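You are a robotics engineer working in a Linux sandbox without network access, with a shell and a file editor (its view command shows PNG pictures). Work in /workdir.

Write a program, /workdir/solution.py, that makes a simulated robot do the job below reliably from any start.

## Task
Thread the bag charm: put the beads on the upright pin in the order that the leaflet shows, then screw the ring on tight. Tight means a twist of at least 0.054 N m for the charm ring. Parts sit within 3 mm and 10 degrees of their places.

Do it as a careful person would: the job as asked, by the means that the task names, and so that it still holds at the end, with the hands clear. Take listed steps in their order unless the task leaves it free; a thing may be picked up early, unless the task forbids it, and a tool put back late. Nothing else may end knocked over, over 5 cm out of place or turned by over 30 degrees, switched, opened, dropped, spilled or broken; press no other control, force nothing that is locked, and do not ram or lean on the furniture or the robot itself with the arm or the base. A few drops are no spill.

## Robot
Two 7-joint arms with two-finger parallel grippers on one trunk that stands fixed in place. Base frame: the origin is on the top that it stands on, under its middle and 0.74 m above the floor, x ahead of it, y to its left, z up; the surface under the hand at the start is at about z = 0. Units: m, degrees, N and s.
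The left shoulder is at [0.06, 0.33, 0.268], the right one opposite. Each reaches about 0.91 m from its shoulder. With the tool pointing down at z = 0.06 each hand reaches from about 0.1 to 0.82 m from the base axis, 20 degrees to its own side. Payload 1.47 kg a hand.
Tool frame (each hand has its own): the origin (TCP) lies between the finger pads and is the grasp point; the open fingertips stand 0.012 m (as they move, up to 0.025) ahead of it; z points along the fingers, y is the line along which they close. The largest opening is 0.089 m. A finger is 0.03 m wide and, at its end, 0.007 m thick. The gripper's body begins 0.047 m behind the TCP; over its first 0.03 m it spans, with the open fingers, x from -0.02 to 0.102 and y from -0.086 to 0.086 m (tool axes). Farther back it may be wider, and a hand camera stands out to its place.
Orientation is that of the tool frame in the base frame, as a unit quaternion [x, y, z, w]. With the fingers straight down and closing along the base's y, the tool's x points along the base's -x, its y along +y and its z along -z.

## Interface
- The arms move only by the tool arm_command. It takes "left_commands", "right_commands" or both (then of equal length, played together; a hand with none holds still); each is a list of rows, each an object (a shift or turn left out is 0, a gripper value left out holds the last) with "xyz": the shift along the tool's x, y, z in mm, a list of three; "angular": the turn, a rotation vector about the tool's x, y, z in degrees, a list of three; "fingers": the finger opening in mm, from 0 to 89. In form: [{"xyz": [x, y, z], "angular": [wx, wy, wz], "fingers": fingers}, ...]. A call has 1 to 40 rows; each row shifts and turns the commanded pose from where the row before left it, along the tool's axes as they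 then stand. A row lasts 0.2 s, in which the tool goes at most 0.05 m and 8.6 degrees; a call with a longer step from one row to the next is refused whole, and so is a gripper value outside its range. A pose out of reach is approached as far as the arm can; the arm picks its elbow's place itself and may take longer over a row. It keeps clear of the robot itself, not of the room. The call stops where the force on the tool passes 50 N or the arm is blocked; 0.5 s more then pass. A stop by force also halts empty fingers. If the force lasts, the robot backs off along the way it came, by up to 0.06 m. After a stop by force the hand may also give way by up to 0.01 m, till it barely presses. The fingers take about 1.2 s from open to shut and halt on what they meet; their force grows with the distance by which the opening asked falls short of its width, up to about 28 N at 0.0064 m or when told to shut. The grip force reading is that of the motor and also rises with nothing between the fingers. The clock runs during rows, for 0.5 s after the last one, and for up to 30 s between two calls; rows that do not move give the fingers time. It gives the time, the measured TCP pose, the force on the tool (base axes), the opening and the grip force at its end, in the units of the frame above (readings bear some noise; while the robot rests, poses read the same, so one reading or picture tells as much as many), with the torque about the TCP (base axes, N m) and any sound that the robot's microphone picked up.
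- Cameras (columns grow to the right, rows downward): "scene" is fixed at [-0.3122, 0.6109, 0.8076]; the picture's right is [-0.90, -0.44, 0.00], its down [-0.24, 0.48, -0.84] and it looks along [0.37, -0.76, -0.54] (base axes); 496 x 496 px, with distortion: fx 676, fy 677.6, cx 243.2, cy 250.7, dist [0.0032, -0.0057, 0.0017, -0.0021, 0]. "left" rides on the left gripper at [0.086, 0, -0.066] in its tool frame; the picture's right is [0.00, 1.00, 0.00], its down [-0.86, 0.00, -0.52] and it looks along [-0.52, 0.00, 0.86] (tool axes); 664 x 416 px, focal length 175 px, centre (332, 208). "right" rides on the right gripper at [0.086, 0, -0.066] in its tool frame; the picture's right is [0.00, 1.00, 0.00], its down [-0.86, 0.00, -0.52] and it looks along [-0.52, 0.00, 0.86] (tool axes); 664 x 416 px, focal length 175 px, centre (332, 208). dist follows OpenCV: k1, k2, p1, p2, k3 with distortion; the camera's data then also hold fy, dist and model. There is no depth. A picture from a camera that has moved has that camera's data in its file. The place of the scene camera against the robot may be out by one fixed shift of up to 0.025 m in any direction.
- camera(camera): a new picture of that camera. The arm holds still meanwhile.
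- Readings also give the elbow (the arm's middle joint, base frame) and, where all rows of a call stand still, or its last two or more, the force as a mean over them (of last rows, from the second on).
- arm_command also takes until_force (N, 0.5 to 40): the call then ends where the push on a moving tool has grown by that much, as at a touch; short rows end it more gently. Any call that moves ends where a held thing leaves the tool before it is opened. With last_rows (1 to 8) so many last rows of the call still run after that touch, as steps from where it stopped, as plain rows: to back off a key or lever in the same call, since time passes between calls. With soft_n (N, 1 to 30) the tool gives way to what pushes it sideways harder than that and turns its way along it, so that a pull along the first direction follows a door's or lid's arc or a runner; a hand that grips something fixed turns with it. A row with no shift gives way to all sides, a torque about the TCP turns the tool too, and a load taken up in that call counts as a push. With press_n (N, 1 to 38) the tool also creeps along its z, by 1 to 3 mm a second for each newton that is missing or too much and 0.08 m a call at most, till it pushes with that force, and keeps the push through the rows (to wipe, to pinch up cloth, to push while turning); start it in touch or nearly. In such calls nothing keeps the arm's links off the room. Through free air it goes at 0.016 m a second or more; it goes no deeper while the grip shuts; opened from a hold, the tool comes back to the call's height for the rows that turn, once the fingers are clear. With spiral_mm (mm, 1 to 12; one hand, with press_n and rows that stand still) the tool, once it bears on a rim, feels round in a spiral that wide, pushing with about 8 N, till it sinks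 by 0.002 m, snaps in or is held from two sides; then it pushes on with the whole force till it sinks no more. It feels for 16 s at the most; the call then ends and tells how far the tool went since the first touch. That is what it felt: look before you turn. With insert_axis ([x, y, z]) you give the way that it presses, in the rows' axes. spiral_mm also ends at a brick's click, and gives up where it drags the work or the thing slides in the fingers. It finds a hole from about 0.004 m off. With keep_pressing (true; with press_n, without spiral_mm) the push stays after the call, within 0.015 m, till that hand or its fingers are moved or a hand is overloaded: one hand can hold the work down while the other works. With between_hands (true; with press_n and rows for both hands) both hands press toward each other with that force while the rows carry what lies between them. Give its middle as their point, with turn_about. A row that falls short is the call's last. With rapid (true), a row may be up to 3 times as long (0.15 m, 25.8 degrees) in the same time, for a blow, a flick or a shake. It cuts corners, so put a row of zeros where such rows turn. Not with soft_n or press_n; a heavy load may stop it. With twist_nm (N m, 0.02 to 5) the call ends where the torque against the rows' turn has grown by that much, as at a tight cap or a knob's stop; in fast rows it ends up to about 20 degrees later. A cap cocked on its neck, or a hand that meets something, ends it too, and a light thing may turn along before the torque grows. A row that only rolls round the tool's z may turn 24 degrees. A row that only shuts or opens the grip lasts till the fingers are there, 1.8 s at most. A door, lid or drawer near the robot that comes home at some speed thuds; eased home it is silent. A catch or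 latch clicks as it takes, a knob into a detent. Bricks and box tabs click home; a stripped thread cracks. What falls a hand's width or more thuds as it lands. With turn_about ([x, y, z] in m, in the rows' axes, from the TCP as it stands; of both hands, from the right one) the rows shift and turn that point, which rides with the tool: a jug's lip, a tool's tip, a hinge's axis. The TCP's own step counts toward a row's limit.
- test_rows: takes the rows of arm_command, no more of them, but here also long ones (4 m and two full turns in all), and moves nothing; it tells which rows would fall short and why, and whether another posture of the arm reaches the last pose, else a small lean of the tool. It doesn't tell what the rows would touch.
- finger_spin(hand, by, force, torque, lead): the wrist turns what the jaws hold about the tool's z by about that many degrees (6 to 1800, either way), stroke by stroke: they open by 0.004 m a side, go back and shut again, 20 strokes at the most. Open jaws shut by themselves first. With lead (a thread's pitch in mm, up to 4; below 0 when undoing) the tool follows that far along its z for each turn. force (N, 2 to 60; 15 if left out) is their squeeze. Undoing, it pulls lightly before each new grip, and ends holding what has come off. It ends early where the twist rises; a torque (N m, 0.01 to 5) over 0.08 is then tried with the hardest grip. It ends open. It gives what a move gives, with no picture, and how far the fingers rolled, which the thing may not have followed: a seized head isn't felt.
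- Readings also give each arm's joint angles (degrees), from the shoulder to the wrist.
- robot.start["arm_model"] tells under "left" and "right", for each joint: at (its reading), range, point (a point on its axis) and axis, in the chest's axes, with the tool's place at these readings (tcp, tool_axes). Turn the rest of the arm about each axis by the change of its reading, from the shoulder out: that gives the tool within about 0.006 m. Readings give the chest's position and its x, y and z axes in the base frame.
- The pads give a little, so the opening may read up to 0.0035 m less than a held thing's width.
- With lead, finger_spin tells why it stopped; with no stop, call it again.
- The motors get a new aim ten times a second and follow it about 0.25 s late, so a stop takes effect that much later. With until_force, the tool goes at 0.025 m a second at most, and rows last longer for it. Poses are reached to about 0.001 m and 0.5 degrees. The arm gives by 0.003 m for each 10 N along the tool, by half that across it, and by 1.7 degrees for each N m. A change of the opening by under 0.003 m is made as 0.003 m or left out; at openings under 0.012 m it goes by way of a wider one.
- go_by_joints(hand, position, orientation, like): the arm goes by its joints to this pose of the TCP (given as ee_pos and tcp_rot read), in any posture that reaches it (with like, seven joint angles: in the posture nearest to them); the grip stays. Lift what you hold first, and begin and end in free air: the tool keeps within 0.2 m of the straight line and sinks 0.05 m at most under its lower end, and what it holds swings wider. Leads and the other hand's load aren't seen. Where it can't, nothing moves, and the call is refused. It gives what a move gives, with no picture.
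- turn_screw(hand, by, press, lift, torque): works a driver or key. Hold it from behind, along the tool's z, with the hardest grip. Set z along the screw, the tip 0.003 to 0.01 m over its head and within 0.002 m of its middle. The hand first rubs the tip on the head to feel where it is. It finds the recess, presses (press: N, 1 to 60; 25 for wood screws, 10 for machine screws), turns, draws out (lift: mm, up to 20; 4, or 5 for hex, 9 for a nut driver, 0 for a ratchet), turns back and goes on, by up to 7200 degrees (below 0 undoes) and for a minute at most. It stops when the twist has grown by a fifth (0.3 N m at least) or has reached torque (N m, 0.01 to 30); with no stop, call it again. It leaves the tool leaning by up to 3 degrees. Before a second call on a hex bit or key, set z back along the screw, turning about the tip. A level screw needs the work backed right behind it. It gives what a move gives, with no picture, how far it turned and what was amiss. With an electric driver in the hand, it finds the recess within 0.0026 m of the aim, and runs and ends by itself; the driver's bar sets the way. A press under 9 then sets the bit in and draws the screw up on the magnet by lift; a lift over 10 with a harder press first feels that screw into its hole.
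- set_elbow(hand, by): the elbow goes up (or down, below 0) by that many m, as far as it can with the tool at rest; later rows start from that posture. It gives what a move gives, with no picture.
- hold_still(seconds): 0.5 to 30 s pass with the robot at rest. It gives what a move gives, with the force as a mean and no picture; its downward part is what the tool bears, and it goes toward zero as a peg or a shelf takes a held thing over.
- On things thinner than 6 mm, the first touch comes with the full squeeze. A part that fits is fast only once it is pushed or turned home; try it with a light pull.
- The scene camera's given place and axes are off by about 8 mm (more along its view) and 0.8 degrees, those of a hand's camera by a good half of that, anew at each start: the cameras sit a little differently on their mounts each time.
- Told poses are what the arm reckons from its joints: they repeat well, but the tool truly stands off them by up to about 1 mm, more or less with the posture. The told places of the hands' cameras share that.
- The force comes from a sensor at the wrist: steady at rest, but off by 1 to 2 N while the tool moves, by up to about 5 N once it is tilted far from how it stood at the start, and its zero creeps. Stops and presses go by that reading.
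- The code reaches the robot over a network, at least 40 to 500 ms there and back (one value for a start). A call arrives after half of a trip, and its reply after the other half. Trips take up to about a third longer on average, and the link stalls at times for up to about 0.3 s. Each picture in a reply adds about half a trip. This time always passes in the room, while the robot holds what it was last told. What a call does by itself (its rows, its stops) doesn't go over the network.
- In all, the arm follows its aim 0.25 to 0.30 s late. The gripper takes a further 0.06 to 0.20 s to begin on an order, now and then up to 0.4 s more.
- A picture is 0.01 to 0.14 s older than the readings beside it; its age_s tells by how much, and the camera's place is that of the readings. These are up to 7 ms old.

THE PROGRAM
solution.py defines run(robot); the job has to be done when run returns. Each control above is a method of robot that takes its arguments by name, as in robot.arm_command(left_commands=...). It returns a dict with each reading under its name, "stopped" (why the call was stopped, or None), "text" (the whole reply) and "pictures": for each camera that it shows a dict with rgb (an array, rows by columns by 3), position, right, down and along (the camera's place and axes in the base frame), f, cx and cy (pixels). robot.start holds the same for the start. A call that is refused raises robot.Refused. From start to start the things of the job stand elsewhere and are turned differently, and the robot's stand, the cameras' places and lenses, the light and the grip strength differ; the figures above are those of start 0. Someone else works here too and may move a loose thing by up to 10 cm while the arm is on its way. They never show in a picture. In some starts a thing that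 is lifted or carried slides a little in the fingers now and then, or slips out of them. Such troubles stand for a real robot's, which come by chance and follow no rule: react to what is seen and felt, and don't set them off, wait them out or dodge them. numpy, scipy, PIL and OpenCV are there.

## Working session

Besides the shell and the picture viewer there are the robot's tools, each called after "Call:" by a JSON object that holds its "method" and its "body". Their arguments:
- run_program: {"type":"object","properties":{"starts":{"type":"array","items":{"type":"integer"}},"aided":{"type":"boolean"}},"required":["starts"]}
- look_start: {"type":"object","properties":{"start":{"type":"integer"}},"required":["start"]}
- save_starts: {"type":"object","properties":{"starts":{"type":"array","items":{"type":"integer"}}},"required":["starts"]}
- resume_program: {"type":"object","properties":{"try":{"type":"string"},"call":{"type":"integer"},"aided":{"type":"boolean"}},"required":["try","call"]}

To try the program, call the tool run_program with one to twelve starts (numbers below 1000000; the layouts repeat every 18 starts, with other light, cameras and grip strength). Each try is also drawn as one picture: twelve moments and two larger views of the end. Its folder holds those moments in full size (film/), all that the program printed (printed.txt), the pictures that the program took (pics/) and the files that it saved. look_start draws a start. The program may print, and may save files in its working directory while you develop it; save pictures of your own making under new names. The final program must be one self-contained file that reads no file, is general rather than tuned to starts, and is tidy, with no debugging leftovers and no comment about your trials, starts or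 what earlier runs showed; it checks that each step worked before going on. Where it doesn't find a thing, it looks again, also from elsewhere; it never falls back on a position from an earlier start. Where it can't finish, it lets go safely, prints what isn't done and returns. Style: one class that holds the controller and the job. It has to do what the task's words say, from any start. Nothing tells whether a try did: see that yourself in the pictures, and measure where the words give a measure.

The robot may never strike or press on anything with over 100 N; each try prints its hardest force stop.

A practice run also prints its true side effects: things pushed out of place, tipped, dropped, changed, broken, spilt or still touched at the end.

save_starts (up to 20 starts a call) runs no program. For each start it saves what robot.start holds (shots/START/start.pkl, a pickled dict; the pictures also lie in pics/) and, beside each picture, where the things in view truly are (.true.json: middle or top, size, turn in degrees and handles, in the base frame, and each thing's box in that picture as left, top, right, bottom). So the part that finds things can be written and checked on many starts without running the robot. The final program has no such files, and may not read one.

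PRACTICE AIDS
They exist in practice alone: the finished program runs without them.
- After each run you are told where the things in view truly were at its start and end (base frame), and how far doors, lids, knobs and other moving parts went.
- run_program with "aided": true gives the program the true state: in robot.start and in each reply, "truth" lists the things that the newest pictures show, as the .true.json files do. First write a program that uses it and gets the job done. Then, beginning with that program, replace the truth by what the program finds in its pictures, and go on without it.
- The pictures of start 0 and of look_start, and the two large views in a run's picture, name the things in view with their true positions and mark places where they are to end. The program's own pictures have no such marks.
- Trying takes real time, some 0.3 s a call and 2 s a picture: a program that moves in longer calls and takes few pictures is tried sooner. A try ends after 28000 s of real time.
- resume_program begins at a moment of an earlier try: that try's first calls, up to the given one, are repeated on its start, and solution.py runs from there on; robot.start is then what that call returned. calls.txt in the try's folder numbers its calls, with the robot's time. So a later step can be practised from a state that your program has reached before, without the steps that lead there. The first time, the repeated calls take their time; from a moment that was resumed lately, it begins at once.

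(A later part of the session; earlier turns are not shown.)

```bash
cd /workdir && cat src/c_see.py
```

```text
    # ------------------------------------------------------------------ pictures

    @staticmethod
    def pixels(view, points):
        """Where the points show in a view: column and row."""
        seen = (points - view["position"]) @ view["axes"]
        return view["f"] * seen[..., :2] / np.maximum(seen[..., 2:], 1e-3) + [view["cx"] - 0.5, view["cy"] - 0.5]

    @staticmethod
    def rays(view, pixels):
        """The directions in which a view's pixels look."""
        slopes = (pixels - [view["cx"] - 0.5, view["cy"] - 0.5]) / view["f"]
        return slopes @ view["axes"].T[:2] + view["axes"][:, 2]

    @staticmethod
    def sample(image, pixels):
        return ndimage.map_coordinates(image, [pixels[..., 1], pixels[..., 0]], order=1, cval=np.nan)

    def beside(self, image, ends, offsets, count=8):
        """Samples along lines between pixels, one array for each offset to the lines' left."""
        first, run = ends[..., :1, :], np.diff(ends, axis=-2)
        left = run[..., ::-1] * [1, -1] / (np.linalg.norm(run, axis=-1, keepdims=True) + 1e-9)
        line = first + run * (np.arange(count)[:, None] + 0.5) / count
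        return np.array([self.sample(image, line + offset * left) for offset in offsets])

    def contrast(self, image, ends, gaps, full):
        """How much brighter the image is left of each line than right of it, from -1 to 1."""
        step = self.beside(image, ends, gaps) - self.beside(image, ends, np.negative(gaps))
        return np.nan_to_num(np.tanh(step / full)).mean((0, -1))

    def fit(self, score, guesses, spread, rounds=14):
        """The best numbers near the guesses and their score, by a random search that narrows."""
        best = np.atleast_2d(guesses)
        for narrowing in 0.72 ** np.arange(rounds):
            noise = narrowing * np.multiply(spread, self.random.normal(size=(240, len(spread))))
            tries = np.vstack([best, best[self.random.integers(len(best), size=240)] + noise])
            scores = score(tries)
            best = tries[np.argsort(-scores)[:8]]
        return best[0], scores.max()

    def calibrate(self, hand):
        """Find how the hand's camera sits on its mount, from the outline of the fingertips."""
        picture, (place, tool) = self.robot.start["pictures"][hand], self.pose(hand)
        opening = self.now[hand + "_grip_width"]
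        edges = np.array([[(-15.4, 0, -30), (-15.4, 0, -3)], [(-13, 0, 0), (11, 0, 0)],
                          [(14, 2.5, 0), (14, 6.5, 0)], [(14, 7.5, -1), (14, 7.5, -15)]]) / 1000
        edges += [0, opening / 2, self.finger_reach(opening)]
        edges = np.vstack([edges, edges[:, ::-1] * [1, -1, 1]])
        position = (picture["position"] - place) @ tool
        axes = tool.T @ np.column_stack([picture[name] for name in ("right", "down", "along")])
        grey = ndimage.gaussian_filter(picture["rgb"].mean(2), 0.7)

        def score(errors):
            rolled = Rotation.from_rotvec(errors[:, 3:] * axes[:, 2]).as_matrix() @ axes
            view = dict(picture, position=position + errors[:, None, None, :3], axes=rolled[:, None])
            return self.contrast(grey, self.pixels(view, edges), (1, 1.5, 5), 80).mean(1)

        error, _ = self.fit(score, np.zeros(4), (0.005, 0.005, 0.006, 0.01), 18)
        roll = Rotation.from_rotvec(error[3] * axes[:, 2]).as_matrix()
        self.mount[hand] = position + error[:3], roll @ axes

    def develop(self, picture, camera):
        """Make a view of a picture: true pose, even colours, and blanks where the robot is in the way."""
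        view = dict(picture, axes=np.column_stack([picture[name] for name in ("right", "down", "along")]))
        if camera in HANDS:
            (place, tool), (position, axes) = self.pose(camera), self.mount[camera]
            view.update(position=place + tool @ position, axes=tool @ axes)
        rgb = cv2.GaussianBlur(picture["rgb"].astype(np.float32), (0, 0), 0.6) + 1
        tints = (rgb / rgb.mean(2, keepdims=True))[(rgb.min(2) > 40) & (rgb.max(2) < 200)][::20]
        cast = np.median(tints, axis=0)
        for _ in range(5):
            cast = np.average(tints, axis=0, weights=1 / (((tints - cast) ** 2).sum(1) + 0.002) ** 2)
        view.update(self.layers(rgb / cast))
        view["blank"] = np.where(self.behind_robot(view, camera), np.nan, 0.0)
        return view

    @staticmethod
    def layers(rgb):
        rgb = np.nan_to_num(rgb, nan=1.0).astype(np.float32)
        return {"rgb": rgb, "hsv": cv2.cvtColor(rgb, cv2.COLOR_RGB2HSV), "light": np.log(rgb.mean(2))}

    def colours_at(self, view, points):
        pixels = self.pixels(view, points)
        return np.stack([self.sample(view["rgb"][..., i], pixels) for i in range(3)], -1)

    def behind_robot(self, view, camera):
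        """Marks the pixels that show the robot itself."""
        height, width = view["rgb"].shape[:2]
        rays = self.rays(view, np.stack(np.meshgrid(np.arange(1.5, width, 4), np.arange(1.5, height, 4)), -1))
        rays /= np.linalg.norm(rays, axis=2, keepdims=True)
        balls = [(x, y, z, 0.046) for x, y in self.robot_posts()[2:4, :2] for z in np.arange(0.03, 0.3, 0.03)]
        for hand in HANDS:
            centres, radii = self.body(hand, np.array([self.now[hand + "_joint angles"]]), self.now[hand + "_grip_width"])
            keep = (radii < 0.01) | (np.arange(len(radii)) < len(ARM_BALLS)) | (hand != camera)
            balls += list(np.column_stack([centres[0], radii])[keep])
        offsets, radii = np.array(balls)[:, :3] - view["position"], np.array(balls)[:, 3]
        hidden = (rays @ offsets.T > np.sqrt(np.abs((offsets ** 2).sum(1) - radii ** 2))).any(2)
        if camera in HANDS:
            hidden[int(0.7 * len(hidden)):, int(0.2 * width / 4):int(0.8 * width / 4)] = True
        return cv2.resize(hidden.astype(np.uint8), (width, height)) > 0

    def look(self):
        return self.develop(self.robot.camera(camera=self.hand)["pictures"][self.hand], self.hand)

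    @staticmethod
    def tinted(view, hue, within, saturation):
        """How well each pixel has this hue and at least this saturation, from 0 to 1."""
        off = np.abs((view["hsv"][..., 0] - hue + 180) % 360 - 180)
        return np.clip(3 - 2 * off / within, 0, 1) * np.clip(view["hsv"][..., 1] / saturation, 0, 1) ** 2

    # ------------------------------------------------------------------ station and leaflet

    def placed(self, points, frames):
        """Points given in each of the frames (x, y, heading), in the base frame."""
        x, y, heading = np.reshape(np.transpose(frames), (3, -1) + (1,) * (np.ndim(points) - 1))
        return (points[..., :1] * self.level(heading) + points[..., 1:2] * self.level(heading + 90)
                + points[..., 2:] * UP + np.stack([x, y, 0 * x], -1))

    def box_outline(self, view, frames, box, top):
        """The outline of a flat box of the station as lines between pixels, for each frame."""
        corners = np.array([(box[0] + x * box[2], box[1] + y * box[3], top)
                            for x, y in ((1, -1), (1, 1), (-1, 1), (-1, -1), (1, -1))])
        ends = self.placed(np.stack([corners[:-1], corners[1:]], 1), frames)
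        facing = np.cross(view["position"] - ends[:, :, 0], ends[:, :, 1] - ends[:, :, 0])[..., 2] > 0
        ends[facing, :, 2] = 0.0
        return self.pixels(view, ends)

    def fit_station(self, views, guesses, spread):
        """The station's frame near the guesses: a wooden block between two dark mats. And its score."""
        layers = [(view, self.tinted(view, 30, 14, 0.35) + view["blank"], view["blank"] - view["light"])
                  for view in views]

        def score(frames):
            block = mats = 0.0
            for view, wood, dark in layers:
                block += self.contrast(wood, self.box_outline(view, frames, BLOCK, BLOCK_TOP), (1, 4), 1.0).mean(1)
                for mat in MATS:
                    mats += self.contrast(dark, self.box_outline(view, frames, mat, MAT_TOP), (1, 4), 0.3).mean(1)
            return np.maximum(block, 0.01) * (0.2 * len(views) + mats) / len(views) ** 2

        return self.fit(score, guesses, (spread, spread, 600 * spread))

    def find_station(self, view):
        """The likeliest frame of the station in a view, and its score."""
        grid = np.stack(np.meshgrid(np.arange(-0.3, 1, 0.005), np.arange(-1.1, 1.1, 0.005), [0.02]), -1)[:, :, 0]
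        wood = np.nan_to_num(self.sample(self.tinted(view, 30, 14, 0.35) + view["blank"], self.pixels(view, grid)))
        spot = ndimage.gaussian_filter(wood, 3) - 1.5 * ndimage.gaussian_filter(wood, 11)
        peaks = spot == ndimage.maximum_filter(spot, 15)
        return max((self.fit_station([view], [(x, y, turn) for turn in range(0, 360, 10)], 0.01)
                    for x, y, _ in grid[peaks][np.argsort(-spot[peaks])[:3]]), key=lambda found: found[1])

    def on_leaflet(self, across, up, frames):
        """Points of the leaflet's face in the base frame, for each frame of its lower edge."""
        slope = np.radians(LEAFLET_SLOPE)
        return self.placed(np.stack([across, up * np.cos(slope), up * np.sin(slope)], -1), frames)

    def fit_leaflet(self, views, guesses):
        """The leaflet's frame near the guesses, and its score.

        It is known by the lines between its panels and by the gold disc in the last one.
        """
        lines = np.array([[(x, ROWS[0]), (x, ROWS[-1])] for x in COLUMNS]
                         + [[(x, y), (0.0, y)] for y in ROWS[:-1] for x in COLUMNS[[0, -1]]])
        disc = 0.02 * self.level(np.arange(0, 360, 45)) + [COLUMNS[-2:].mean(), ROWS[-2:].mean() - 0.006, 0]
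        golds = [self.tinted(view, 42, 8, 0.45) + view["blank"] for view in views]
        for blur, spread in ((4, 0.012), (1.2, 0.004)):
            layers = [self.thin_lines(view, blur) for view in views]

            def score(frames):
                ends, total = self.on_leaflet(lines[..., 0], lines[..., 1], frames), 0.0
                spots = self.on_leaflet(disc[:, 0], disc[:, 1], frames)
                for view, layer, gold in zip(views, layers, golds):
                    pixels = self.pixels(view, ends)
                    turn = np.exp(-2j * np.radians(self.bearing(np.diff(pixels, axis=-2))))
                    total += np.nan_to_num((self.beside(layer, pixels, [0], 16)[0] * turn).real).mean((1, 2))
                    total += 0.04 * np.nan_to_num(self.sample(gold, self.pixels(view, spots))).mean(1)
                return total

            guesses, quality = self.fit(score, guesses, (spread, spread, 200 * spread), 8)
        return guesses, quality

    @staticmethod
    def thin_lines(view, blur):
        """Thin dark lines as complex numbers: how clear they are, and twice their direction."""
        xx, yy, xy = (ndimage.gaussian_filter(view["light"], 1.2, order=order) for order in ((0, 2), (2, 0), (1, 1)))
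        turn = yy - xx - 2j * xy
        depth = ndimage.grey_closing(view["light"], size=7) - view["light"]
        lines = turn / (np.abs(turn) + 0.005) * np.tanh(depth / 0.06) * (xx + yy > 0)
        return ndimage.gaussian_filter(lines, blur) + view["blank"]

    def find_leaflet(self, views):
        """Search for the leaflet behind the mats."""
        across, back, turn = np.mgrid[-0.25:0.25:0.02, 0.03:0.3:0.015, -32:33:4].reshape(3, -1)
        places = self.placed(np.column_stack([across, back, 0 * turn]), self.station)[0]
        return self.fit_leaflet(views, np.column_stack([places[:, :2], self.station[2] + turn]))

    def colour_name(self, rgb, paper):
        """The bead colour that this is, beside paper of that colour; None if it is too washed out to tell."""
        hue, saturation, value = self.layers((rgb / paper)[None, None])["hsv"][0, 0]
        if saturation < (0.1 if value > 0.55 else 0.25):
            return "white" if value > 0.55 else "black"
        return min(HUES, key=lambda kind: abs(self.wrap(hue - HUES[kind]))) if saturation > 0.18 else None

    def panel_spots(self, panel):
        """Where a panel shows its bead, in the drawing and in the corner, and then bare paper."""
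        right, top = COLUMNS[panel % 4 + 1], ROWS[panel // 4]
        across, up = np.mgrid[-0.003:0.0031:0.0015, -0.002:0.0021:0.002].reshape(2, 1, -1)
        across = across + right - np.array([[0.0505], [0.0105], [0.025]])
        return self.on_leaflet(across, up + top - np.array([[0.0335], [0.009], [0.04]]), self.leaflet)[0]

    def read_panel(self, views, panel):
        """The bead in a panel of the leaflet, or None unless sharp views agree on it."""
        (*spots, paper), votes = self.panel_spots(panel), {}
        for view in views:
            for spot in spots:
                pixels = self.pixels(view, np.vstack([spot, paper]))
                if np.isfinite(self.sample(view["blank"], pixels)).all():
                    name = self.colour_name(*np.median(self.colours_at(view, np.array([spot, paper])), axis=1))
                    sharpness = np.linalg.eigvalsh(np.cov(pixels[:len(spot)].T))[0]
                    votes[name] = votes.get(name, 0.0) + (min(sharpness, 1.5) if name else 0.0)
        best = max(votes, key=votes.get, default=None)
        return best if best and 4 * votes[best] - 3 * sum(votes.values()) > 0.6 else None

    # ------------------------------------------------------------------ parts

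    def ground_at(self, point):
        """The height of what a part at this point stands on."""
        return max([top for box, top in zip(MATS + (BLOCK,), (MAT_TOP, MAT_TOP, BLOCK_TOP))
                    if self.box_distance(point, box, 1.0) < 0.001], default=0.0)

    def in_sight(self, eye, points):
        """Which of the points neither the leaflet, the pin, its block nor a post of the robot hides from the eye."""
        line = points + np.linspace(0.0, 0.9, 40)[:, None, None] * (eye - points)
        posts = np.vstack([self.robot_posts(), self.pin_posts()])
        clear = np.minimum(self.post_distance(line, posts)[0].min(-1), self.box_distance(line, BLOCK, BLOCK_TOP)) > -0.002
        if self.leaflet is not None:
            clear &= self.leaflet_distance(line, self.leaflet) > -0.002
        return clear.all(0)

    @staticmethod
    def attitudes(kind):
        """The ways to rest that a part's outline tells apart: tilt, and yaw or the heading towards which it tilts."""
        spans = {"ring": [(0, 180), (104, 360)], "gold": [(0, 1), (90, 180)]}.get(kind, [(0, 90 if kind in SQUARE else 1)])
        return [(tilt, yaw) for tilt, end in spans for yaw in range(0, end, 10 if tilt else 5)]

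    def solids(self, kind):
        """An upright part as convex clouds of points, about its middle; for the ring, that of its nut."""
        width, height = SIZE[kind]
        rim = self.level(np.arange(0, 360, 20))
        if kind in ROUND:
            return [np.vstack([np.sqrt(width ** 2 / 4 - z ** 2) * rim + z * UP for z in np.linspace(-height, height, 7) / 2])]
        if kind == "ring":
            spokes = self.level(np.arange(0, 361, 30))
            wire = (0.0097 * spokes[:, [0, 2, 1]] + 0.0165 * UP)[:, None] + 0.0018 * np.vstack([np.eye(3), -np.eye(3)])
            return [np.vstack([width / 2 * rim + z * UP for z in (-0.005, 0.005)]), *np.hstack([wire[:-1], wire[1:]])]
        if kind in SQUARE:
            rim = np.sqrt(2) * self.level(np.arange(45, 360, 90))
        return [np.vstack([width / 2 * rim + z * UP for z in (-height / 2, height / 2)])]

    def silhouette(self, kind, tilt, yaw, eye, level):
        """How a part covers a map in mm at this level over its foot, seen from an eye that far from the foot."""
        turn = Rotation.from_euler("ZYZ", (yaw, tilt, 90 * (tilt > 0)), degrees=True).as_matrix()
        clouds = [(cloud @ turn.T, 255) for cloud in self.solids(kind)]
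        middle = -clouds[0][0][:, 2].min() * UP
        if kind != "ring":
            end = np.sign(eye @ turn[:, 2]) * SIZE[kind][1] / 2 * UP
            clouds.append(((HOLE / 2 * self.level(np.arange(0, 360, 30)) + end) @ turn.T, 80))
        canvas = np.zeros((4 * 65, 4 * 65), np.uint8)
        for cloud, shade in clouds:
            rays = np.vstack([MAP_LIFT * UP, cloud + middle]) - eye
            flat = rays[:, :2] * (level - eye[2]) / rays[:, 2:]
            outline = cv2.convexHull(np.int32(16 * (4000 * (flat[1:] - flat[0]) + 129.5)))
            cv2.fillConvexPoly(canvas, outline, shade, shift=4)
        shape = cv2.resize(canvas, (65, 65), interpolation=cv2.INTER_AREA) / np.float32(255)
        return cv2.GaussianBlur(shape, (0, 0), np.hypot(5.5 * np.linalg.norm(eye), 0.8))

    def kinds_by_colour(self, rgb, hole):
        """The kinds of part that may have this colour, each with a bonus to its likeness.

        Gold that glares looks white, but for its `hole`'s saturation.
        """
        hue, saturation, _ = self.layers(rgb[None, None])["hsv"][0, 0]
        if saturation < 0.13:
            return dict(dict.fromkeys(("gold", "ring"), np.clip((hole - 0.4) / 2, -0.1, 0.05)), white=0.0)
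        name = min(HUES, key=lambda kind: abs(self.wrap(hue - HUES[kind])))
        if name not in ("gold", "yellow"):
            return {name: 0.0}
        yellowness = min((hue - 44.5) / 3, (saturation - 0.42) / 0.1)
        return {"gold": 0.0, "ring": 0.0, "yellow": 0.04 * np.clip(yellowness, -1, 1)}

    def match(self, view, patch, foot, kinds):
        """The kind, place and attitude of the part that best explains a patch of a level map about this foot."""
        eye, found = view["position"] - foot, []
        for kind, bonus in kinds.items():
            for tilt, yaw in self.attitudes(kind):
                shape = self.silhouette(kind, tilt, yaw, eye, MAT_TOP + MAP_LIFT - foot[2])
                overlap = cv2.matchTemplate(patch, shape, cv2.TM_CCORR) / np.linalg.norm(shape) / np.linalg.norm(patch)
                row, column = np.add(np.unravel_index(overlap[1:-1, 1:-1].argmax(), overlap[2:, 2:].shape), 1)
                near = overlap[row - 1:row + 2, column - 1:column + 2]
                nudge = [(c - a) / max(2 * (2 * b - a - c), 1e-4) for a, b, c in (near[1], near[:, 1])]
                shift = np.clip(nudge, -1, 1) + [column, row] - len(overlap) // 2
                found.append({"kind": kind, "tilt": tilt, "yaw": yaw, "at": foot + np.r_[shift, 0] / 1000,
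                              "likeness": near[1, 1] + bonus - 0.03 * (tilt > 0)})
        best = max(found, key=lambda part: part["likeness"])
        rival = max([part["likeness"] for part in found if part["kind"] != best["kind"]], default=0.0)
        return dict(best, lead=min(best["likeness"] - rival, 0.03))

    def hole_axis(self, view, part):
        """The direction from a bead's middle to the darkest pit on it, and how deep that looks."""
        radius = SIZE[part["kind"]][1] / 2
        middle, steps = part["at"] + radius * UP, np.mgrid[-24:25, -24:25, :1].T[0] / 2000
        facing = Rotation.align_vectors([view["position"] - middle], [UP])[0].as_matrix()
        light = ndimage.grey_opening(self.layers(self.colours_at(view, middle + steps @ facing.T))["light"], 7)
        xx, yy, xy = (ndimage.gaussian_filter(light, 2.6, order=order) for order in ((0, 2), (2, 0), (1, 1)))
        pits = 2 * (xx + yy - np.hypot(xx - yy, 2 * xy)) * (np.linalg.norm(steps, axis=2) < radius)
        step = steps.reshape(-1, 3)[pits.argmax()]
        return facing @ (step + np.sqrt(abs(radius ** 2 - step @ step)) * UP) / radius, pits.max()

    def judge(self, view, part):
        """Add to a part its range, longer in a slanting view, a bead's tilt by its hole, and whether the tilt is sure."""
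        eye, (axis, depth) = view["position"] - part["at"], self.hole_axis(view, part)
        part["range"] = eye @ eye / eye[2]
        outlined = part["kind"] in ("ring", "gold")
        part["sure"] = part["range"] < FAIR_RANGE and (outlined or depth > 0.05)
        if part["kind"] == "gold" and part["sure"] and not part["tilt"] and (depth < 0.05 or axis[2] < 0.8):
            part["likeness"] -= 0.1
        if outlined:
            return part
        if not part["sure"]:
            return dict(part, tilt=90 * (part["range"] < CLOSE_RANGE and (depth < 0.03 or axis[2] < 0.88)))
        if part["kind"] in SQUARE and axis[2] < 0.6:
            return dict(part, tilt=90, yaw=self.bearing(axis) + self.wrap(part["yaw"] - self.bearing(axis), 90))
        if part["kind"] in ROUND and axis[2] < 0.88:
            return dict(part, tilt=np.clip(np.degrees(np.arccos(axis[2])), 43, 90), yaw=self.bearing(axis))
        return part

    def blobs(self, flat):
        """The bead-sized blobs in a level map: row, column, the blob cut out, and the kinds that it may be."""
        light, saturation = flat["light"], flat["hsv"][..., 1]
        pale, dark = light - 3 * np.maximum(saturation - 0.12, 0), -light - saturation
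        gold, *tints = (self.tinted(flat, hue, within, 0.12) * np.sqrt(np.ptp(flat["rgb"], axis=2) / 60)
                        for hue, within in ((48, 22), (186, 25), (266, 25), (346, 20)))
        gold = np.where(flat["rgb"].min(2) > GLARE, ndimage.grey_closing(gold, 9), gold)
        maps = [(light, 0.08, 90), (pale, 0.15, 75), (dark, 0.2, 90)] + [(tint, 0.25, 55) for tint in [gold] + tints]
        for shown, least, closed in maps:
            spot = cv2.GaussianBlur(shown, (0, 0), 4) - cv2.GaussianBlur(shown, (0, 0), 8)
            for row, column, inner, outer in self.peaks(spot, least / 2):
                inside, outside = np.percentile(shown[inner], 30), np.percentile(shown[outer], closed)
                if inside - outside > least:
                    hole = saturation[row - 3:row + 4, column - 3:column + 4].max()
                    kinds = {"black": 0.0} if shown is dark else self.kinds_by_colour(np.median(flat["rgb"][inner], 0), hole)
                    yield row, column, self.cut_out(shown[row - 40:row + 41, column - 40:column + 41], inside, outside), kinds

    def white_rounds(self, flat):
        """Row, column and clearness of the outlines of white beads, which show even on ground as pale as they are."""
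        light, saturation = flat["light"], flat["hsv"][..., 1]
        slope = sum(unit * ndimage.gaussian_filter(light, 1, order=order) for unit, order in ((1, (0, 1)), (1j, (1, 0))))
        edges = slope ** 2 / (abs(slope) ** 2 + 0.012 ** 2)
        cells = np.add.outer(1j * np.arange(-11, 12), np.arange(-11, 12))
        band = np.exp(-(abs(cells) - 8.2) ** 2)
        rim = band / band.sum() * np.exp(2j * np.angle(cells))
        roundness = cv2.filter2D(edges.real, -1, rim.real) + cv2.filter2D(edges.imag, -1, rim.imag)
        for row, column, inner, outer in self.peaks(roundness, 0.6):
            if (np.median(saturation[inner]) < 0.11 and saturation[row - 1:row + 2, column - 1:column + 2].mean() < 0.3
                    and np.median(light[inner]) > np.median(light[outer]) - 0.05):
                yield row, column, roundness[row, column]

    def peaks(self, spot, least):
        """Row and column of the peaks of a level map, and the cells on a bead there and round it."""
        tops, circle = (spot == ndimage.maximum_filter(spot, 15)) & (spot > least), self.level(np.arange(0, 360, 18))
        for cell in np.argwhere(tops[40:-40, 40:-40]) + 40:
            yield *cell, *(tuple(np.rint(cell + radius * circle[:, :2]).astype(int).T) for radius in (4.7, 12))

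    def foot_under(self, view, point, height):
        """The foot of a part which the view shows at this point of the level map, `height` over that foot."""
        ray = point - view["position"]
        feet = [point + ray * (top + height - point[2]) / ray[2] - height * UP for top in (BLOCK_TOP, MAT_TOP, 0.0)]
        return next(foot for foot in feet if self.ground_at(foot) > foot[2] - 0.001)

    def shows(self, view, foot, radius):
        """True if the view looks down on all within the radius round this place."""
        around, offset = foot + MAP_LIFT * UP + radius * self.level(np.arange(0, 360, 30)), view["position"] - foot
        return (np.hypot(*offset[:2]) < offset[2] + 0.03 and self.in_sight(view["position"], around).all()
                and np.isfinite(self.sample(view["blank"], self.pixels(view, around))).all())

    def find_parts(self, view, middle):
        """The parts that a view shows within 0.25 m of the middle."""
        steps = np.arange(-290, 291) / 1000
        grid = middle * [1, 1, 0] + np.stack(np.meshgrid(steps, steps, [MAT_TOP + MAP_LIFT]), -1)[:, :, 0]
        flat, found = self.layers(self.colours_at(view, grid)), []
        for row, column, patch, kinds in self.blobs(flat):
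            foot = self.foot_under(view, grid[row, column], MAP_LIFT)
            if self.shows(view, foot, 0.008):
                found.append(self.match(view, patch, foot, kinds))
        for row, column, clearness in self.white_rounds(flat):
            foot = self.foot_under(view, grid[row, column], MAP_LIFT)
            if (clearness > 0.72 or foot[2] < MAT_TOP / 2) and self.shows(view, foot, 0.008):
                found.append({"kind": "white", "tilt": 0, "yaw": 0, "at": foot, "likeness": 0.87 + clearness / 15, "lead": 0.01, "cl": clearness})
        found = [self.judge(view, part) for part in found if np.linalg.norm((part["at"] - self.pin)[:2]) > 0.011]
        found = [part for part in found if part["likeness"] > (0.85 if part["at"][2] > MAT_TOP / 2 else 0.9)]
        found.sort(key=lambda part: -part["likeness"])
        return [part for i, part in enumerate(found)
                if all(np.linalg.norm(part["at"] - better["at"]) > 0.011 for better in found[:i])]

    @staticmethod
    def cut_out(window, inside, outside):
        """The blob in the middle of a window, scaled from the level outside it to the level inside."""
        patch = np.clip((window - outside) / (inside - outside), 0, 1.2)
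        blobs, _ = ndimage.label(cv2.GaussianBlur(patch, (0, 0), 1.5) > 0.35)
        own = blobs == np.bincount(blobs[35:46, 35:46].ravel(), minlength=2)[1:].argmax() + 1
        patch = patch * ndimage.binary_dilation(ndimage.binary_fill_holes(own), iterations=3) + 1e-6
        return cv2.GaussianBlur(np.float32(patch), (0, 0), 0.8)

    def slopes(self, view, points):
        """The edges met along the last axis of a grid of points STRIP_STEP apart, by colour, from -1 to 1."""
        shades = np.log(self.colours_at(view, points))
        return np.tanh(np.nan_to_num(ndimage.gaussian_filter1d(shades, 1.5, axis=-2, order=1)) / 0.04)

    def pin_offset(self, view):
        """The level direction across a view of the pin, how far along it the pin's end stands, and how surely.

        The end, with a bead close under it, is the line about which the view is most like its mirror image.
        """
        across = self.level(self.bearing(self.pin - view["position"]) + 90)
        up, out = STRIP_STEP * np.mgrid[-110:20:3, -80:81][..., None]
        edges = ndimage.gaussian_filter1d(self.slopes(view, self.pin + up * UP + out * across), 2, axis=0)
        columns = np.arange(-30, 31)
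        reach = 45 if self.stack_top > PIN_TOP - 0.035 else 14
        likeness = -np.sum([edges[:, 80 + columns - k] * edges[:, 80 + columns + k] for k in range(2, reach)], 0)
        likeness = likeness.mean((0, 2)) * np.exp(-(columns / 45) ** 2)
        return across, columns[likeness.argmax()] * STRIP_STEP, likeness.max()

    def held_likeness(self, view, aheads):
        """How well the edges between the fingers suit the held part, for each of these steps ahead of the toe."""
        kind, (forward, left) = self.held["kind"], self.level(self.heading() + np.array([0, 90]))
        aside, ahead = STRIP_STEP * np.mgrid[-28:29, -110:111][..., None]
        edges = self.slopes(view, self.where() + MAP_LIFT * UP + ahead * forward + aside * left)
        rim = np.sqrt(SIZE[kind][0] ** 2 / 4 - (kind not in SQUARE) * aside[:, :1] ** 2) / STRIP_STEP
        return -np.mean([edges[:, 110 + aheads - k] * edges[:, 110 + aheads + k] * np.exp(-((k - rim) / 6) ** 2)
                         for k in range(8, 50)], axis=(0, 1, 3))
```

```bash
cd /workdir && sed -n 1,420p src/d_job.py
```

```text
    # ------------------------------------------------------------------ looking round

    def staleness(self, place, reach):
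        """How often a hand has already looked from about this place."""
        return sum(np.exp(-np.linalg.norm(place - other) / reach) for other in self.lookouts)

    def look_at(self, point, height=TRAVEL_Z):
        """Carry a camera to where it sees the point, from a new side each time; the view, or None."""
        around = point + min(0.05, height / 4) * self.level(np.arange(0, 360, 45))
        routes = []
        for side in np.arange(0, 360, 20) + self.random.uniform(0, 20):
            toe = point * [1, 1, 0] - 0.13 * self.level(side) + height * UP
            hidden = 1 - self.in_sight(toe + 0.135 * UP, around).mean()
            averted = 1 - self.level(side) @ self.level(self.station[2] + 90)
            stale = self.staleness(toe, 0.05)
            routes += [{"poses": [self.stance(np.r_[toe[:2], z], side + turn) for z in (max(height, TRAVEL_Z), height)],
                        "cost": 3 * hidden + 0.4 * averted + 3 * stale + abs(turn) / 120}
                       for turn in ((0, 80, -80) if height < TRAVEL_Z else (0,))]
        route = self.go_to(HANDS, routes, OPENING)
        if route is None:
            return None
        self.move(route["poses"][1], step=0.01)
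        self.lookouts.append(self.where())
        view = self.look()
        self.rise()
        return view

    def locate(self):
        """Find the station and its leaflet; gives the views that show them."""
        fresh = [self.develop(self.robot.start["pictures"][camera], camera) for camera in HANDS + ("scene",)]
        first = fresh[:2]
        for self.hand in HANDS:
            self.rise(SURVEY_Z)
            self.fingers(OPENING)
        for lookout in ((0.25, -0.3, 0), (0.4, 0.3, 0), (0.35, 0, 0), (0.2, -0.6, 0), (0.2, 0.6, 0), (0.55, 0, 0)):
            self.station, quality = max(map(self.find_station, fresh), key=lambda found: found[1])
            close = []
            for _ in range(3 if quality > 0.35 else 0):
                close += filter(None, [self.look_at(self.pin * [1, 1, 0] + BLOCK_TOP * UP, SURVEY_Z)])
                if close:
                    self.station, quality = self.fit_station(close, [self.station, self.station + [0, 0, 180]], 0.015)
                    leaflet, clearness = self.find_leaflet(first + close)
                    if quality > 0.5 and clearness > 0.35:
                        self.leaflet = leaflet
                        return first + close
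            fresh = [self.look_at(np.array(lookout), SURVEY_Z) or self.look()]
        raise RuntimeError("the pin and its leaflet were not found")

    def survey(self):
        """Look over the station and note the parts; gives the beads in the leaflet's order."""
        views = self.locate()
        mats = self.placed(np.array(MATS)[:, :3] * [1, 1, 0], self.station)[0]
        views += filter(None, [self.look_at(mat + MAT_TOP * UP) for mat in mats])
        self.station, _ = self.fit_station(views[len(HANDS):], self.station, 0.003)
        self.leaflet, _ = self.fit_leaflet(views, self.leaflet)
        for view in views[len(HANDS):]:
            self.note_parts(view)
        order = []
        for panel in BEAD_PANELS:
            for _ in range(4):
                if self.read_panel(views, panel):
                    break
                spot = self.panel_spots(panel)[0, 0]
                views += filter(None, [self.look_at(spot, max(TRAVEL_Z, spot[2] + 0.03))])
            order.append(self.read_panel(views, panel))
        if None in order:
            raise RuntimeError("the leaflet could not be read")
        return order

    @staticmethod
    def new_part(seen):
        return dict(seen, votes=dict.fromkeys(SIZE, 0.0), tried=[], doubts=0)

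    def note_parts(self, view):
        """Bring the list of loose parts up to date with a view; gives those that it shows."""
        shown, rest = [], self.parts
        for seen in self.find_parts(view, view["position"] + 0.06 * self.level(self.heading())):
            apart = [np.linalg.norm(part["at"] - seen["at"]) + 0.006 * (part["kind"] != seen["kind"]) for part in rest]
            part = rest.pop(np.argmin(apart)) if min(apart, default=1) < 0.016 else self.new_part(seen)
            part["votes"][seen["kind"]] += (seen["lead"] + 0.003) / seen["range"] ** 4
            part["kind"] = max(SIZE, key=part["votes"].get)
            moved = np.linalg.norm(part["at"] - seen["at"]) > 0.025 * seen["range"]
            if part["tilt"] and not (moved or seen["sure"]):
                seen.update({key: part[key] for key in ("tilt", "yaw", "sure")})
            better = seen["range"] < part["range"] + 0.02 or part["tilt"] and seen["range"] < FAIR_RANGE
            if part["kind"] == seen["kind"] and (moved or better):
                part.update(seen)
            shown.append(part)
        self.parts = shown + [part for part in rest if not self.plain_to_see(view, part["at"])]
        return shown

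    def plain_to_see(self, view, place):
        """True if the view is near enough to a place, and free enough, to show a part there for sure."""
        offset = view["position"] - place
        return np.linalg.norm(offset) < min(0.4, 1.2 * offset[2]) and self.shows(view, place, 0.018)

    def search(self):
        """Look at the place nearest to the last loss, or to the pin, that the search has not seen yet."""
        if not self.unseen:
            steps = sorted(np.mgrid[-0.3:0.31:0.03, -0.3:0.31:0.03, :1].reshape(3, -1).T, key=np.linalg.norm)
            places = (self.pin if self.lost_at is None else self.lost_at) * [1, 1, 0] + steps[:300] + MAT_TOP * UP
            self.unseen = list(places[(self.leaflet_distance(places, self.leaflet) > 0)
                                      & (self.post_distance(places, self.robot_posts())[1].min(1) > 0)])
        place = self.unseen[0]
        self.unseen = [other for other in self.unseen if np.linalg.norm(other - place) > 0.05]
        view = self.look_at(place, 0.1) or self.look_at(place)
        if view:
            self.note_parts(view)
            self.unseen = [other for other in self.unseen if not self.plain_to_see(view, other)]

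    def choose(self, kind):
        """A loose part of this kind, from left to right along the mats. Searches while too few are known."""
        for looks in itertools.count():
            parts = [part for part in self.parts if part["kind"] == kind]
            if sum(len(part["tried"]) < 3 for part in parts) >= self.needed.count(kind) or looks >= (3 if parts else 25):
                break
            self.search()
        if not parts:
            raise RuntimeError(f"no {kind} part is to be seen")
        return min(parts, key=lambda part: len(part["tried"]) // 3 + (part["at"][2] < MAT_TOP / 2)
                   + part["at"] @ self.level(self.station[2]))

    # ------------------------------------------------------------------ picking

    def pedestal_gap(self, pose, opening):
        """Distance from the fingers' edges to the nearer pedestal."""
        edges = np.meshgrid([-0.015, 0.015], np.outer([1, -1], opening / 2 + np.array([0, 0.007])),
                            self.finger_reach(opening) - np.arange(0, 0.04, 0.002))
        points = pose[0] + np.reshape(edges, (3, -1)).T @ pose[1].T
        return self.post_distance(points, self.robot_posts()[:2])[0].min()

    def stud_gap(self, pose, opening, ground):
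        """How far fingers that shut in this pose stay from the mats' pegs and edges."""
        rim = np.clip(2 * self.level(np.arange(0, 360, 2)), -1, 1)
        edges = [rim * [dx, dy, 0] + [x, y, MAT_TOP] for x, y, dx, dy in MATS if ground < MAT_TOP / 2]
        x, y, z = ((self.placed(np.vstack([PEGS, *edges]), self.station)[0] - pose[0]) @ pose[1]).T
        gaps = [abs(x) - 0.015, z - TOE[2], abs(y) - min(opening, 0.05) / 2 - 0.0075, 0.0065 - abs(y)]
        return np.max(gaps, 0).min() - 0.0015

    def ground_route(self, part, grip):
        """The way down to a pose that has the fingers round a part on the ground, or None.

        The robot moves its fingers no nearer than 10 mm to a pedestal. Beside one, they come
        in wide and shut past it.
        """
        (place, tool), others = grip, [other for other in self.parts if other is not part]
        opening = next((width for width in OPENINGS if self.pedestal_gap(grip, width) > 0.0115), None)
        passing = opening and min(self.pedestal_gap(grip, width) for width in np.linspace(0.014, opening, 5))
        if not opening or passing < 0.0012:
            return None
        balls = np.vstack([self.hand_balls(width) for width in np.arange(opening, 0.012, -0.008)])
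        centres, radii = place + balls[:, :3] @ tool.T, balls[:, 3]
        fixed = [self.stud_gap(grip, opening, part["at"][2]), passing - 0.002,
                 (self.box_distance(centres, BLOCK, BLOCK_TOP) - radii).min(),
                 (self.post_distance(centres, self.pin_posts())[0].min(1) - radii).min()]
        loose = [(self.post_distance(centres, self.part_posts(other))[0].min(1) - radii).min() for other in others]
        costs = 3 * np.logaddexp(0, -np.array(loose + fixed) / 0.0016)
        blocking = [i for i, gap in enumerate(loose) if gap < 0 and others[i]["kind"] in self.needed]
        costs[blocking] = DETOUR + costs[blocking] / 10
        hover = place - 0.06 * tool[:, 2]
        return {"poses": [(hover + (TRAVEL_Z - 0.05) * UP, tool), (hover, tool), grip], "opening": opening,
                "in_the_way": [others[i] for i in blocking],
                "cost": costs.sum() + max(20 * (opening - OPENING), 200 * (OPENING - opening))}

    def setting_costs(self, kind, middle, axis):
        """For each of the leans, how badly a part with this middle and axis in the hand is set down upright."""
        up = np.column_stack([np.sin(np.radians(LEANS)), 0 * LEANS, -np.cos(np.radians(LEANS))])
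        tilt = np.degrees(np.arccos(np.clip(up @ axis if kind == "ring" else abs(up @ axis), -1, 1)))
        fall = np.maximum(up @ (middle - TOE), up @ (middle - TOE * [-1, 1, 1])) - self.middle_height(kind)
        return (tilt / 15) ** 2 + (np.maximum(fall, 0) / 0.003) ** 2

    def pick_route(self, part, heading, lean):
        """The best way to take a part at this heading and lean, more or less far ahead of the toe; or None."""
        kind, tilt, routes = part["kind"], part["tilt"], []
        period = 180 if kind == "ring" else 90 if kind in SQUARE or kind == "gold" and tilt else 1
        askew = abs(self.wrap(heading - part["yaw"], period))
        axis = np.sin(np.radians(tilt)) * self.level(part["yaw"]) + np.cos(np.radians(tilt)) * UP
        side, slope = np.copysign(1, lean), np.tan(np.radians(max(abs(lean), 1)))
        aheads = np.linspace(0.0045 * (1 - slope) / (1 + slope), min(0.0055 / slope, 0.024), 6)
        for ahead in aheads if askew <= 30 else ():
            toe = part["at"] - side * ahead * self.level(heading) + (TOE_LIFT - ahead * slope / 6) * UP
            place, tool = self.stance(toe, heading, lean, TOE * [side, 1, 1])
            route = self.ground_route(part, (place, tool))
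            if route:
                route.update(heading=heading, lean=lean, ready=lean == LEAN and not tilt, axis=axis @ tool,
                             middle=(part["at"] + self.middle_height(kind, tilt) * UP - place) @ tool)
                route["cost"] += (ahead * slope / 0.003) ** 2 + (askew / 14) ** 2
                route["cost"] += self.staleness(route["poses"][1][0] + tool @ TOE, 0.015)
                route["cost"] += 3 * sum(abs(self.wrap(heading - each)) < 12 for each in part["tried"])
                if not route["ready"]:
                    route["cost"] += DETOUR + 3 * np.sqrt(self.setting_costs(kind, route["middle"], route["axis"]).min())
                routes.append(route)
        return min(routes, key=lambda route: route["cost"], default=None)

    def go_over(self, part):
        """Bring a hand over the part; gives the route down to it. Only a hard case is tried at every lean."""
        for leans, step, limit in (([LEAN], 5, DETOUR), (LEANS, 10, np.inf)):
            routes = [self.pick_route(part, part["yaw"] + turn, lean) for lean in leans for turn in range(0, 360, step)]
            routes = [route for route in routes if route and route["cost"] < limit]
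            route = self.go_to(self.threaders, routes, OPENING, part)
            if route:
                return route
        return None

    def reach_down(self, route):
        """Bring the fingers down a route till they touch the ground; True unless they met something sooner."""
        _, hover, (place, tool) = route["poses"]
        self.move(hover, (place - 0.03 * tool[:, 2], tool))
        self.move((place, tool), step=0.003, until_force=4)
        if np.linalg.norm(self.pose()[0] - place) > 0.004:
            return False
        self.feel_down(0.014)
        return True

    def stand_by(self, part, route):
        """From touching the ground, bring the fingers to the route's grip; True if they got there."""
        place, tool = route["poses"][2]
        corners = np.array([(x, 0, self.finger_reach(self.reading("grip_width"))) for x in (-0.015, 0.015)])
        raised = min(self.where(corner)[2] for corner in corners) - part["at"][2]
        goal = place + (raised if abs(raised) < 0.002 else 0.0) * UP
        goal[2] = max(goal[2], self.pose()[0][2] + 0.0005)
        return self.settle(goal, tool, -tool[:, 2]) < 0.0015

    def back_out(self):
        """Take the hand up from the ground, and first out from under the pedestal if it is there."""
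        place, tool = self.pose()
        if self.pedestal_gap((place + 0.03 * UP, tool), 0.013) < 0.013:
            nearest = min(self.robot_posts()[:2, :2], key=lambda post: np.linalg.norm(post - place[:2]))
            self.shift(0.003 * UP + 0.016 * self.level(self.bearing(place[:2] - nearest)), step=0.005)
        else:
            self.shift(0.03 * UP, step=0.005)
        self.shift(-0.04 * tool[:, 2], step=0.008)
        self.rise()

    def pick(self, part, clear_first=True):
        """Take the part and lift it; True if it is in the hand."""
        for _ in range(5):
            if part["tilt"] and not part["sure"]:
                self.note_parts(self.look_at(part["at"] + MAP_LIFT * UP, part["at"][2] + 0.025) or self.look())
        planned = self.go_over(part)
        if planned is None:
            part["tried"].append(np.nan)
            self.note_parts(self.look_at(part["at"], 0.1) or self.look())
            return False
        if planned["in_the_way"] and clear_first:
            if self.pick(planned["in_the_way"][0], clear_first=False):
                self.put_down()
            return False
        kind, expected = part["kind"], part["at"]
        self.fingers(planned["opening"])
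        self.move(planned["poses"][1])
        there = any(part is each for each in self.note_parts(self.look())) and part["kind"] == kind
        route = self.pick_route(part, planned["heading"], planned["lean"])
        part["doubts"] += 1
        if not (there and np.linalg.norm(part["at"] - expected) < 0.01
                and route and route["cost"] < planned["cost"] + part["doubts"] ** 2):
            self.lookouts.append(self.where())
            self.rise()
            return False
        part.update(tried=part["tried"] + [route["heading"]], sure=False)
        self.fingers(route["opening"])
        if self.reach_down(route) and self.stand_by(part, route):
            self.fingers(0)
            width = SIZE[kind][int(kind == "gold" and abs(route["axis"][1]) > 0.8)]
            if self.grips(width):
                self.parts = [other for other in self.parts if other is not part]
                self.held = dict(route, kind=kind, width=width)
            else:
                self.fingers(route["opening"])
        self.back_out()
        return self.held is not None

    def free_spots(self):
        """The roomiest places on the mats, one on each half of either mat."""
        pegs = self.placed(PEGS, self.station)[0]
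        posts = np.vstack([np.column_stack([pegs[:, :2], np.zeros((len(pegs), 3))]), self.robot_posts() + [0, 0, 0.035, 0, 0]]
                          + [self.part_posts(part) + [0, 0, 0.004, 0, 0] for part in self.parts])
        for x, y, dx, dy in MATS:
            for half in (1, -1):
                grid = np.mgrid[x - dx + 0.015:x + dx - 0.015:13j, y:y + half * (dy - 0.015):12j, MAT_TOP:MAT_TOP:1j]
                spots = self.placed(grid.reshape(3, -1).T, self.station)[0]
                yield spots[self.post_distance(spots, posts)[1].min(1).argmax()]

    def put_down(self):
        """Set the held part down on a mat, as upright as can be, where there is room to take it again."""
        kind, middle, routes = self.held["kind"], self.held["middle"], []
        costs = self.setting_costs(kind, middle, self.held["axis"])
        for spot in self.free_spots():
            part = self.new_part({"kind": kind, "tilt": 0, "yaw": 0, "at": spot, "range": 1.0, "sure": False})
            for i, heading in itertools.product(np.argsort(costs)[:3], range(0, 360, 20)):
                route = self.ground_route(part, self.stance(spot + 0.009 * UP, heading, LEANS[i], middle))
                if route and not route["in_the_way"]:
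                    routes.append(dict(route, cost=route["cost"] + costs[i], part=dict(part, yaw=heading)))
        route = self.go_to([self.hand], routes, OPENING)
        if route:
            self.reach_down(route)
            self.parts.append(route["part"])
        else:
            self.feel_down(self.where()[2], step=0.003)
        self.release()
        self.back_out()

    # ------------------------------------------------------------------ threading

    def thread_routes(self, kind):
        """Poses from which to sight the pin, and then over and down it, for each heading."""
        routes = []
        for turn in range(0, 360, 10):
            heading = self.station[2] + turn
            ahead, left = self.level(heading), self.level(heading + 90)
            spots = [(0.05, 0.035, TRAVEL_Z), (0.05, 0.035, 0.11), (0.05, -0.035, 0.11),
                     (0, 0, PIN_TOP + 0.025), (0, 0, min(self.stack_top + 0.012, PIN_TOP))]
            poses = [self.stance(self.pin * [1, 1, 0] - back * ahead + side * left + z * UP, heading)
                     for back, side, z in spots]
            if kind == "ring":
                poses.append(self.stance(self.pin, heading - FIRST_TURN))
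            askew = abs(self.wrap(turn, 90)) if kind in SQUARE else 0
            routes.append({"poses": poses, "heading": heading, "cost": min(askew, 15) / 4})
        return routes

    @property
    def foot(self):
        """The middle of the held part's lower face, in the tool's axes."""
        return self.held["middle"] - self.middle_height(self.held["kind"]) * self.held["axis"]

    def sight(self, route):
        """Look at the pin from two sides and place the held part afresh; gives the pin's tip."""
        aheads, likeness, lines = np.arange(-50, 61), 0.0, []
        for pose in route["poses"][1:3]:
            self.move(pose)
            view = self.look()
            likeness += self.held_likeness(view, aheads)
            lines.append(self.pin_offset(view))
        forward = self.level(route["heading"]) @ self.pose()[1]
        slides = STRIP_STEP * aheads - (self.held["middle"] - TOE) @ forward
        self.held["middle"] += slides[np.argmax(likeness * np.exp(-(slides / 0.012) ** 2))] * forward
        across, offsets, _ = zip(*lines)
        return self.pin + np.linalg.lstsq(across, offsets, rcond=None)[0]

    def caught(self):
        """Tug the held part forth and back; True if the pin holds it both ways."""
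        start, ends = self.pose(), []
        for way in (1, -1):
            self.move((start[0] + way * 0.013 * self.level(self.heading()), start[1]), step=0.0007, until_force=2.5)
            if not self.now["stopped"]:
                return False
            ends.append(self.pose()[0])
        return self.move((np.mean(ends, 0), start[1]), step=0.001)

    def thread(self):
        """Put the held part over the pin's tip; True once it is on."""
        route = self.go_to([self.hand], self.thread_routes(self.held["kind"]), OPENING)
        if route is None:
            return False
        tip, heading = self.sight(route), route["heading"]
        self.rise(PIN_TOP + 0.02)
        self.move(self.stance(tip + 0.015 * UP, heading, held=self.foot))
        for aim in np.vstack([tip, tip + 0.0017 * self.level(heading + np.array([0, 180, 60, 240, 120, 300]))]):
            self.settle(*self.stance(aim + 0.005 * UP, heading, held=self.foot), UP)
            self.feel_down(0.014)
            if self.where(self.foot)[2] < PIN_TOP - (0.002 if self.held["kind"] == "ring" else 0.005):
                if self.caught():
                    self.station[:2] += 0.4 * (aim - self.pin)[:2]
                    return True
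                break
            self.shift(0.005 * UP)
        self.rise()
        return False

    def lower_bead(self):
        """Carry the bead down the pin, onto the stack."""
        self.feel_down(max(0.0, self.where(self.foot)[2] - self.stack_top - 0.005), step=0.004)
        self.feel_down(0.01)

    def meet_on_pin(self, kind):
        """Shut the fingers round the pin where a part of this kind comes to rest; True if it is there."""
        if np.linalg.norm((self.where() - self.pin)[:2]) > 0.02:
            return False
        seat = PIN_TOP - 0.002 if kind == "ring" else self.stack_top + 0.002
        self.move(*[self.stance(np.r_[self.pin[:2], z], self.heading()) for z in (self.where()[2], seat)],
                  step=0.004, until_force=4)
        return self.fingers(0.008) > 0.011

    # ------------------------------------------------------------------ the ring

    def loop_stance(self, heading, lean, over=0.0):
        """The pose that grips the loop of the ring on the pin."""
        held = LOOP_GRIP - [0.009 * (lean == LEAN), 0, 0]
        return self.stance(self.pin * [1, 1, 0] + (LOOP_Z + over) * UP, heading, lean, held)

    def screw_routes(self, headings, sweep):
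        """Strokes about the pin from these headings, with the hand as upright as there is room for."""
        turns = [(0, 0.05), (sweep, 0.05)] + [(turn, 0.0) for turn in np.linspace(sweep, 0, 4)]
        return [{"heading": heading, "lean": lean, "sweep": sweep, "cost": abs(lean) / 25,
                 "poses": [self.loop_stance(heading - turn, lean, over) for turn, over in turns]}
                for lean in (0, -10, -18, -26, LEAN) for heading in headings]

    def twist(self):
        """The torque on the hand about the pin."""
        return (self.reading("torque") + np.cross(self.pose()[0] - self.pin, self.reading("contact_force")))[2]

    def turn_to(self, heading, lean, step, **options):
        """Turn the hand about the pin, by `step` degrees a row."""
        turn = self.wrap(heading - self.heading())
        headings = heading - np.linspace(turn, 0, 2 + int(abs(turn) / step))[1:]
        return self.move(*[self.loop_stance(each, lean) for each in headings], **options)

    def turn_by(self, turn, **options):
        """Turn the hand, as it stands, clockwise about the pin."""
        place, tool = self.pose()
        spins = Rotation.from_rotvec(np.outer(np.linspace(0, -turn, 3 + int(turn / 2))[1:], UP), degrees=True)
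        return self.move(*[(self.pin + spin @ (place - self.pin), spin @ tool) for spin in spins.as_matrix()], **options)

    def start_ring(self):
        """Start the ring on its thread and pinch its loop, which turns that to the hand's heading; True if it stands."""
        self.held = None
        self.turn_by(FIRST_TURN, until_force=8)
        self.release()
        self.shift(0.012 * UP, step=0.003)
```

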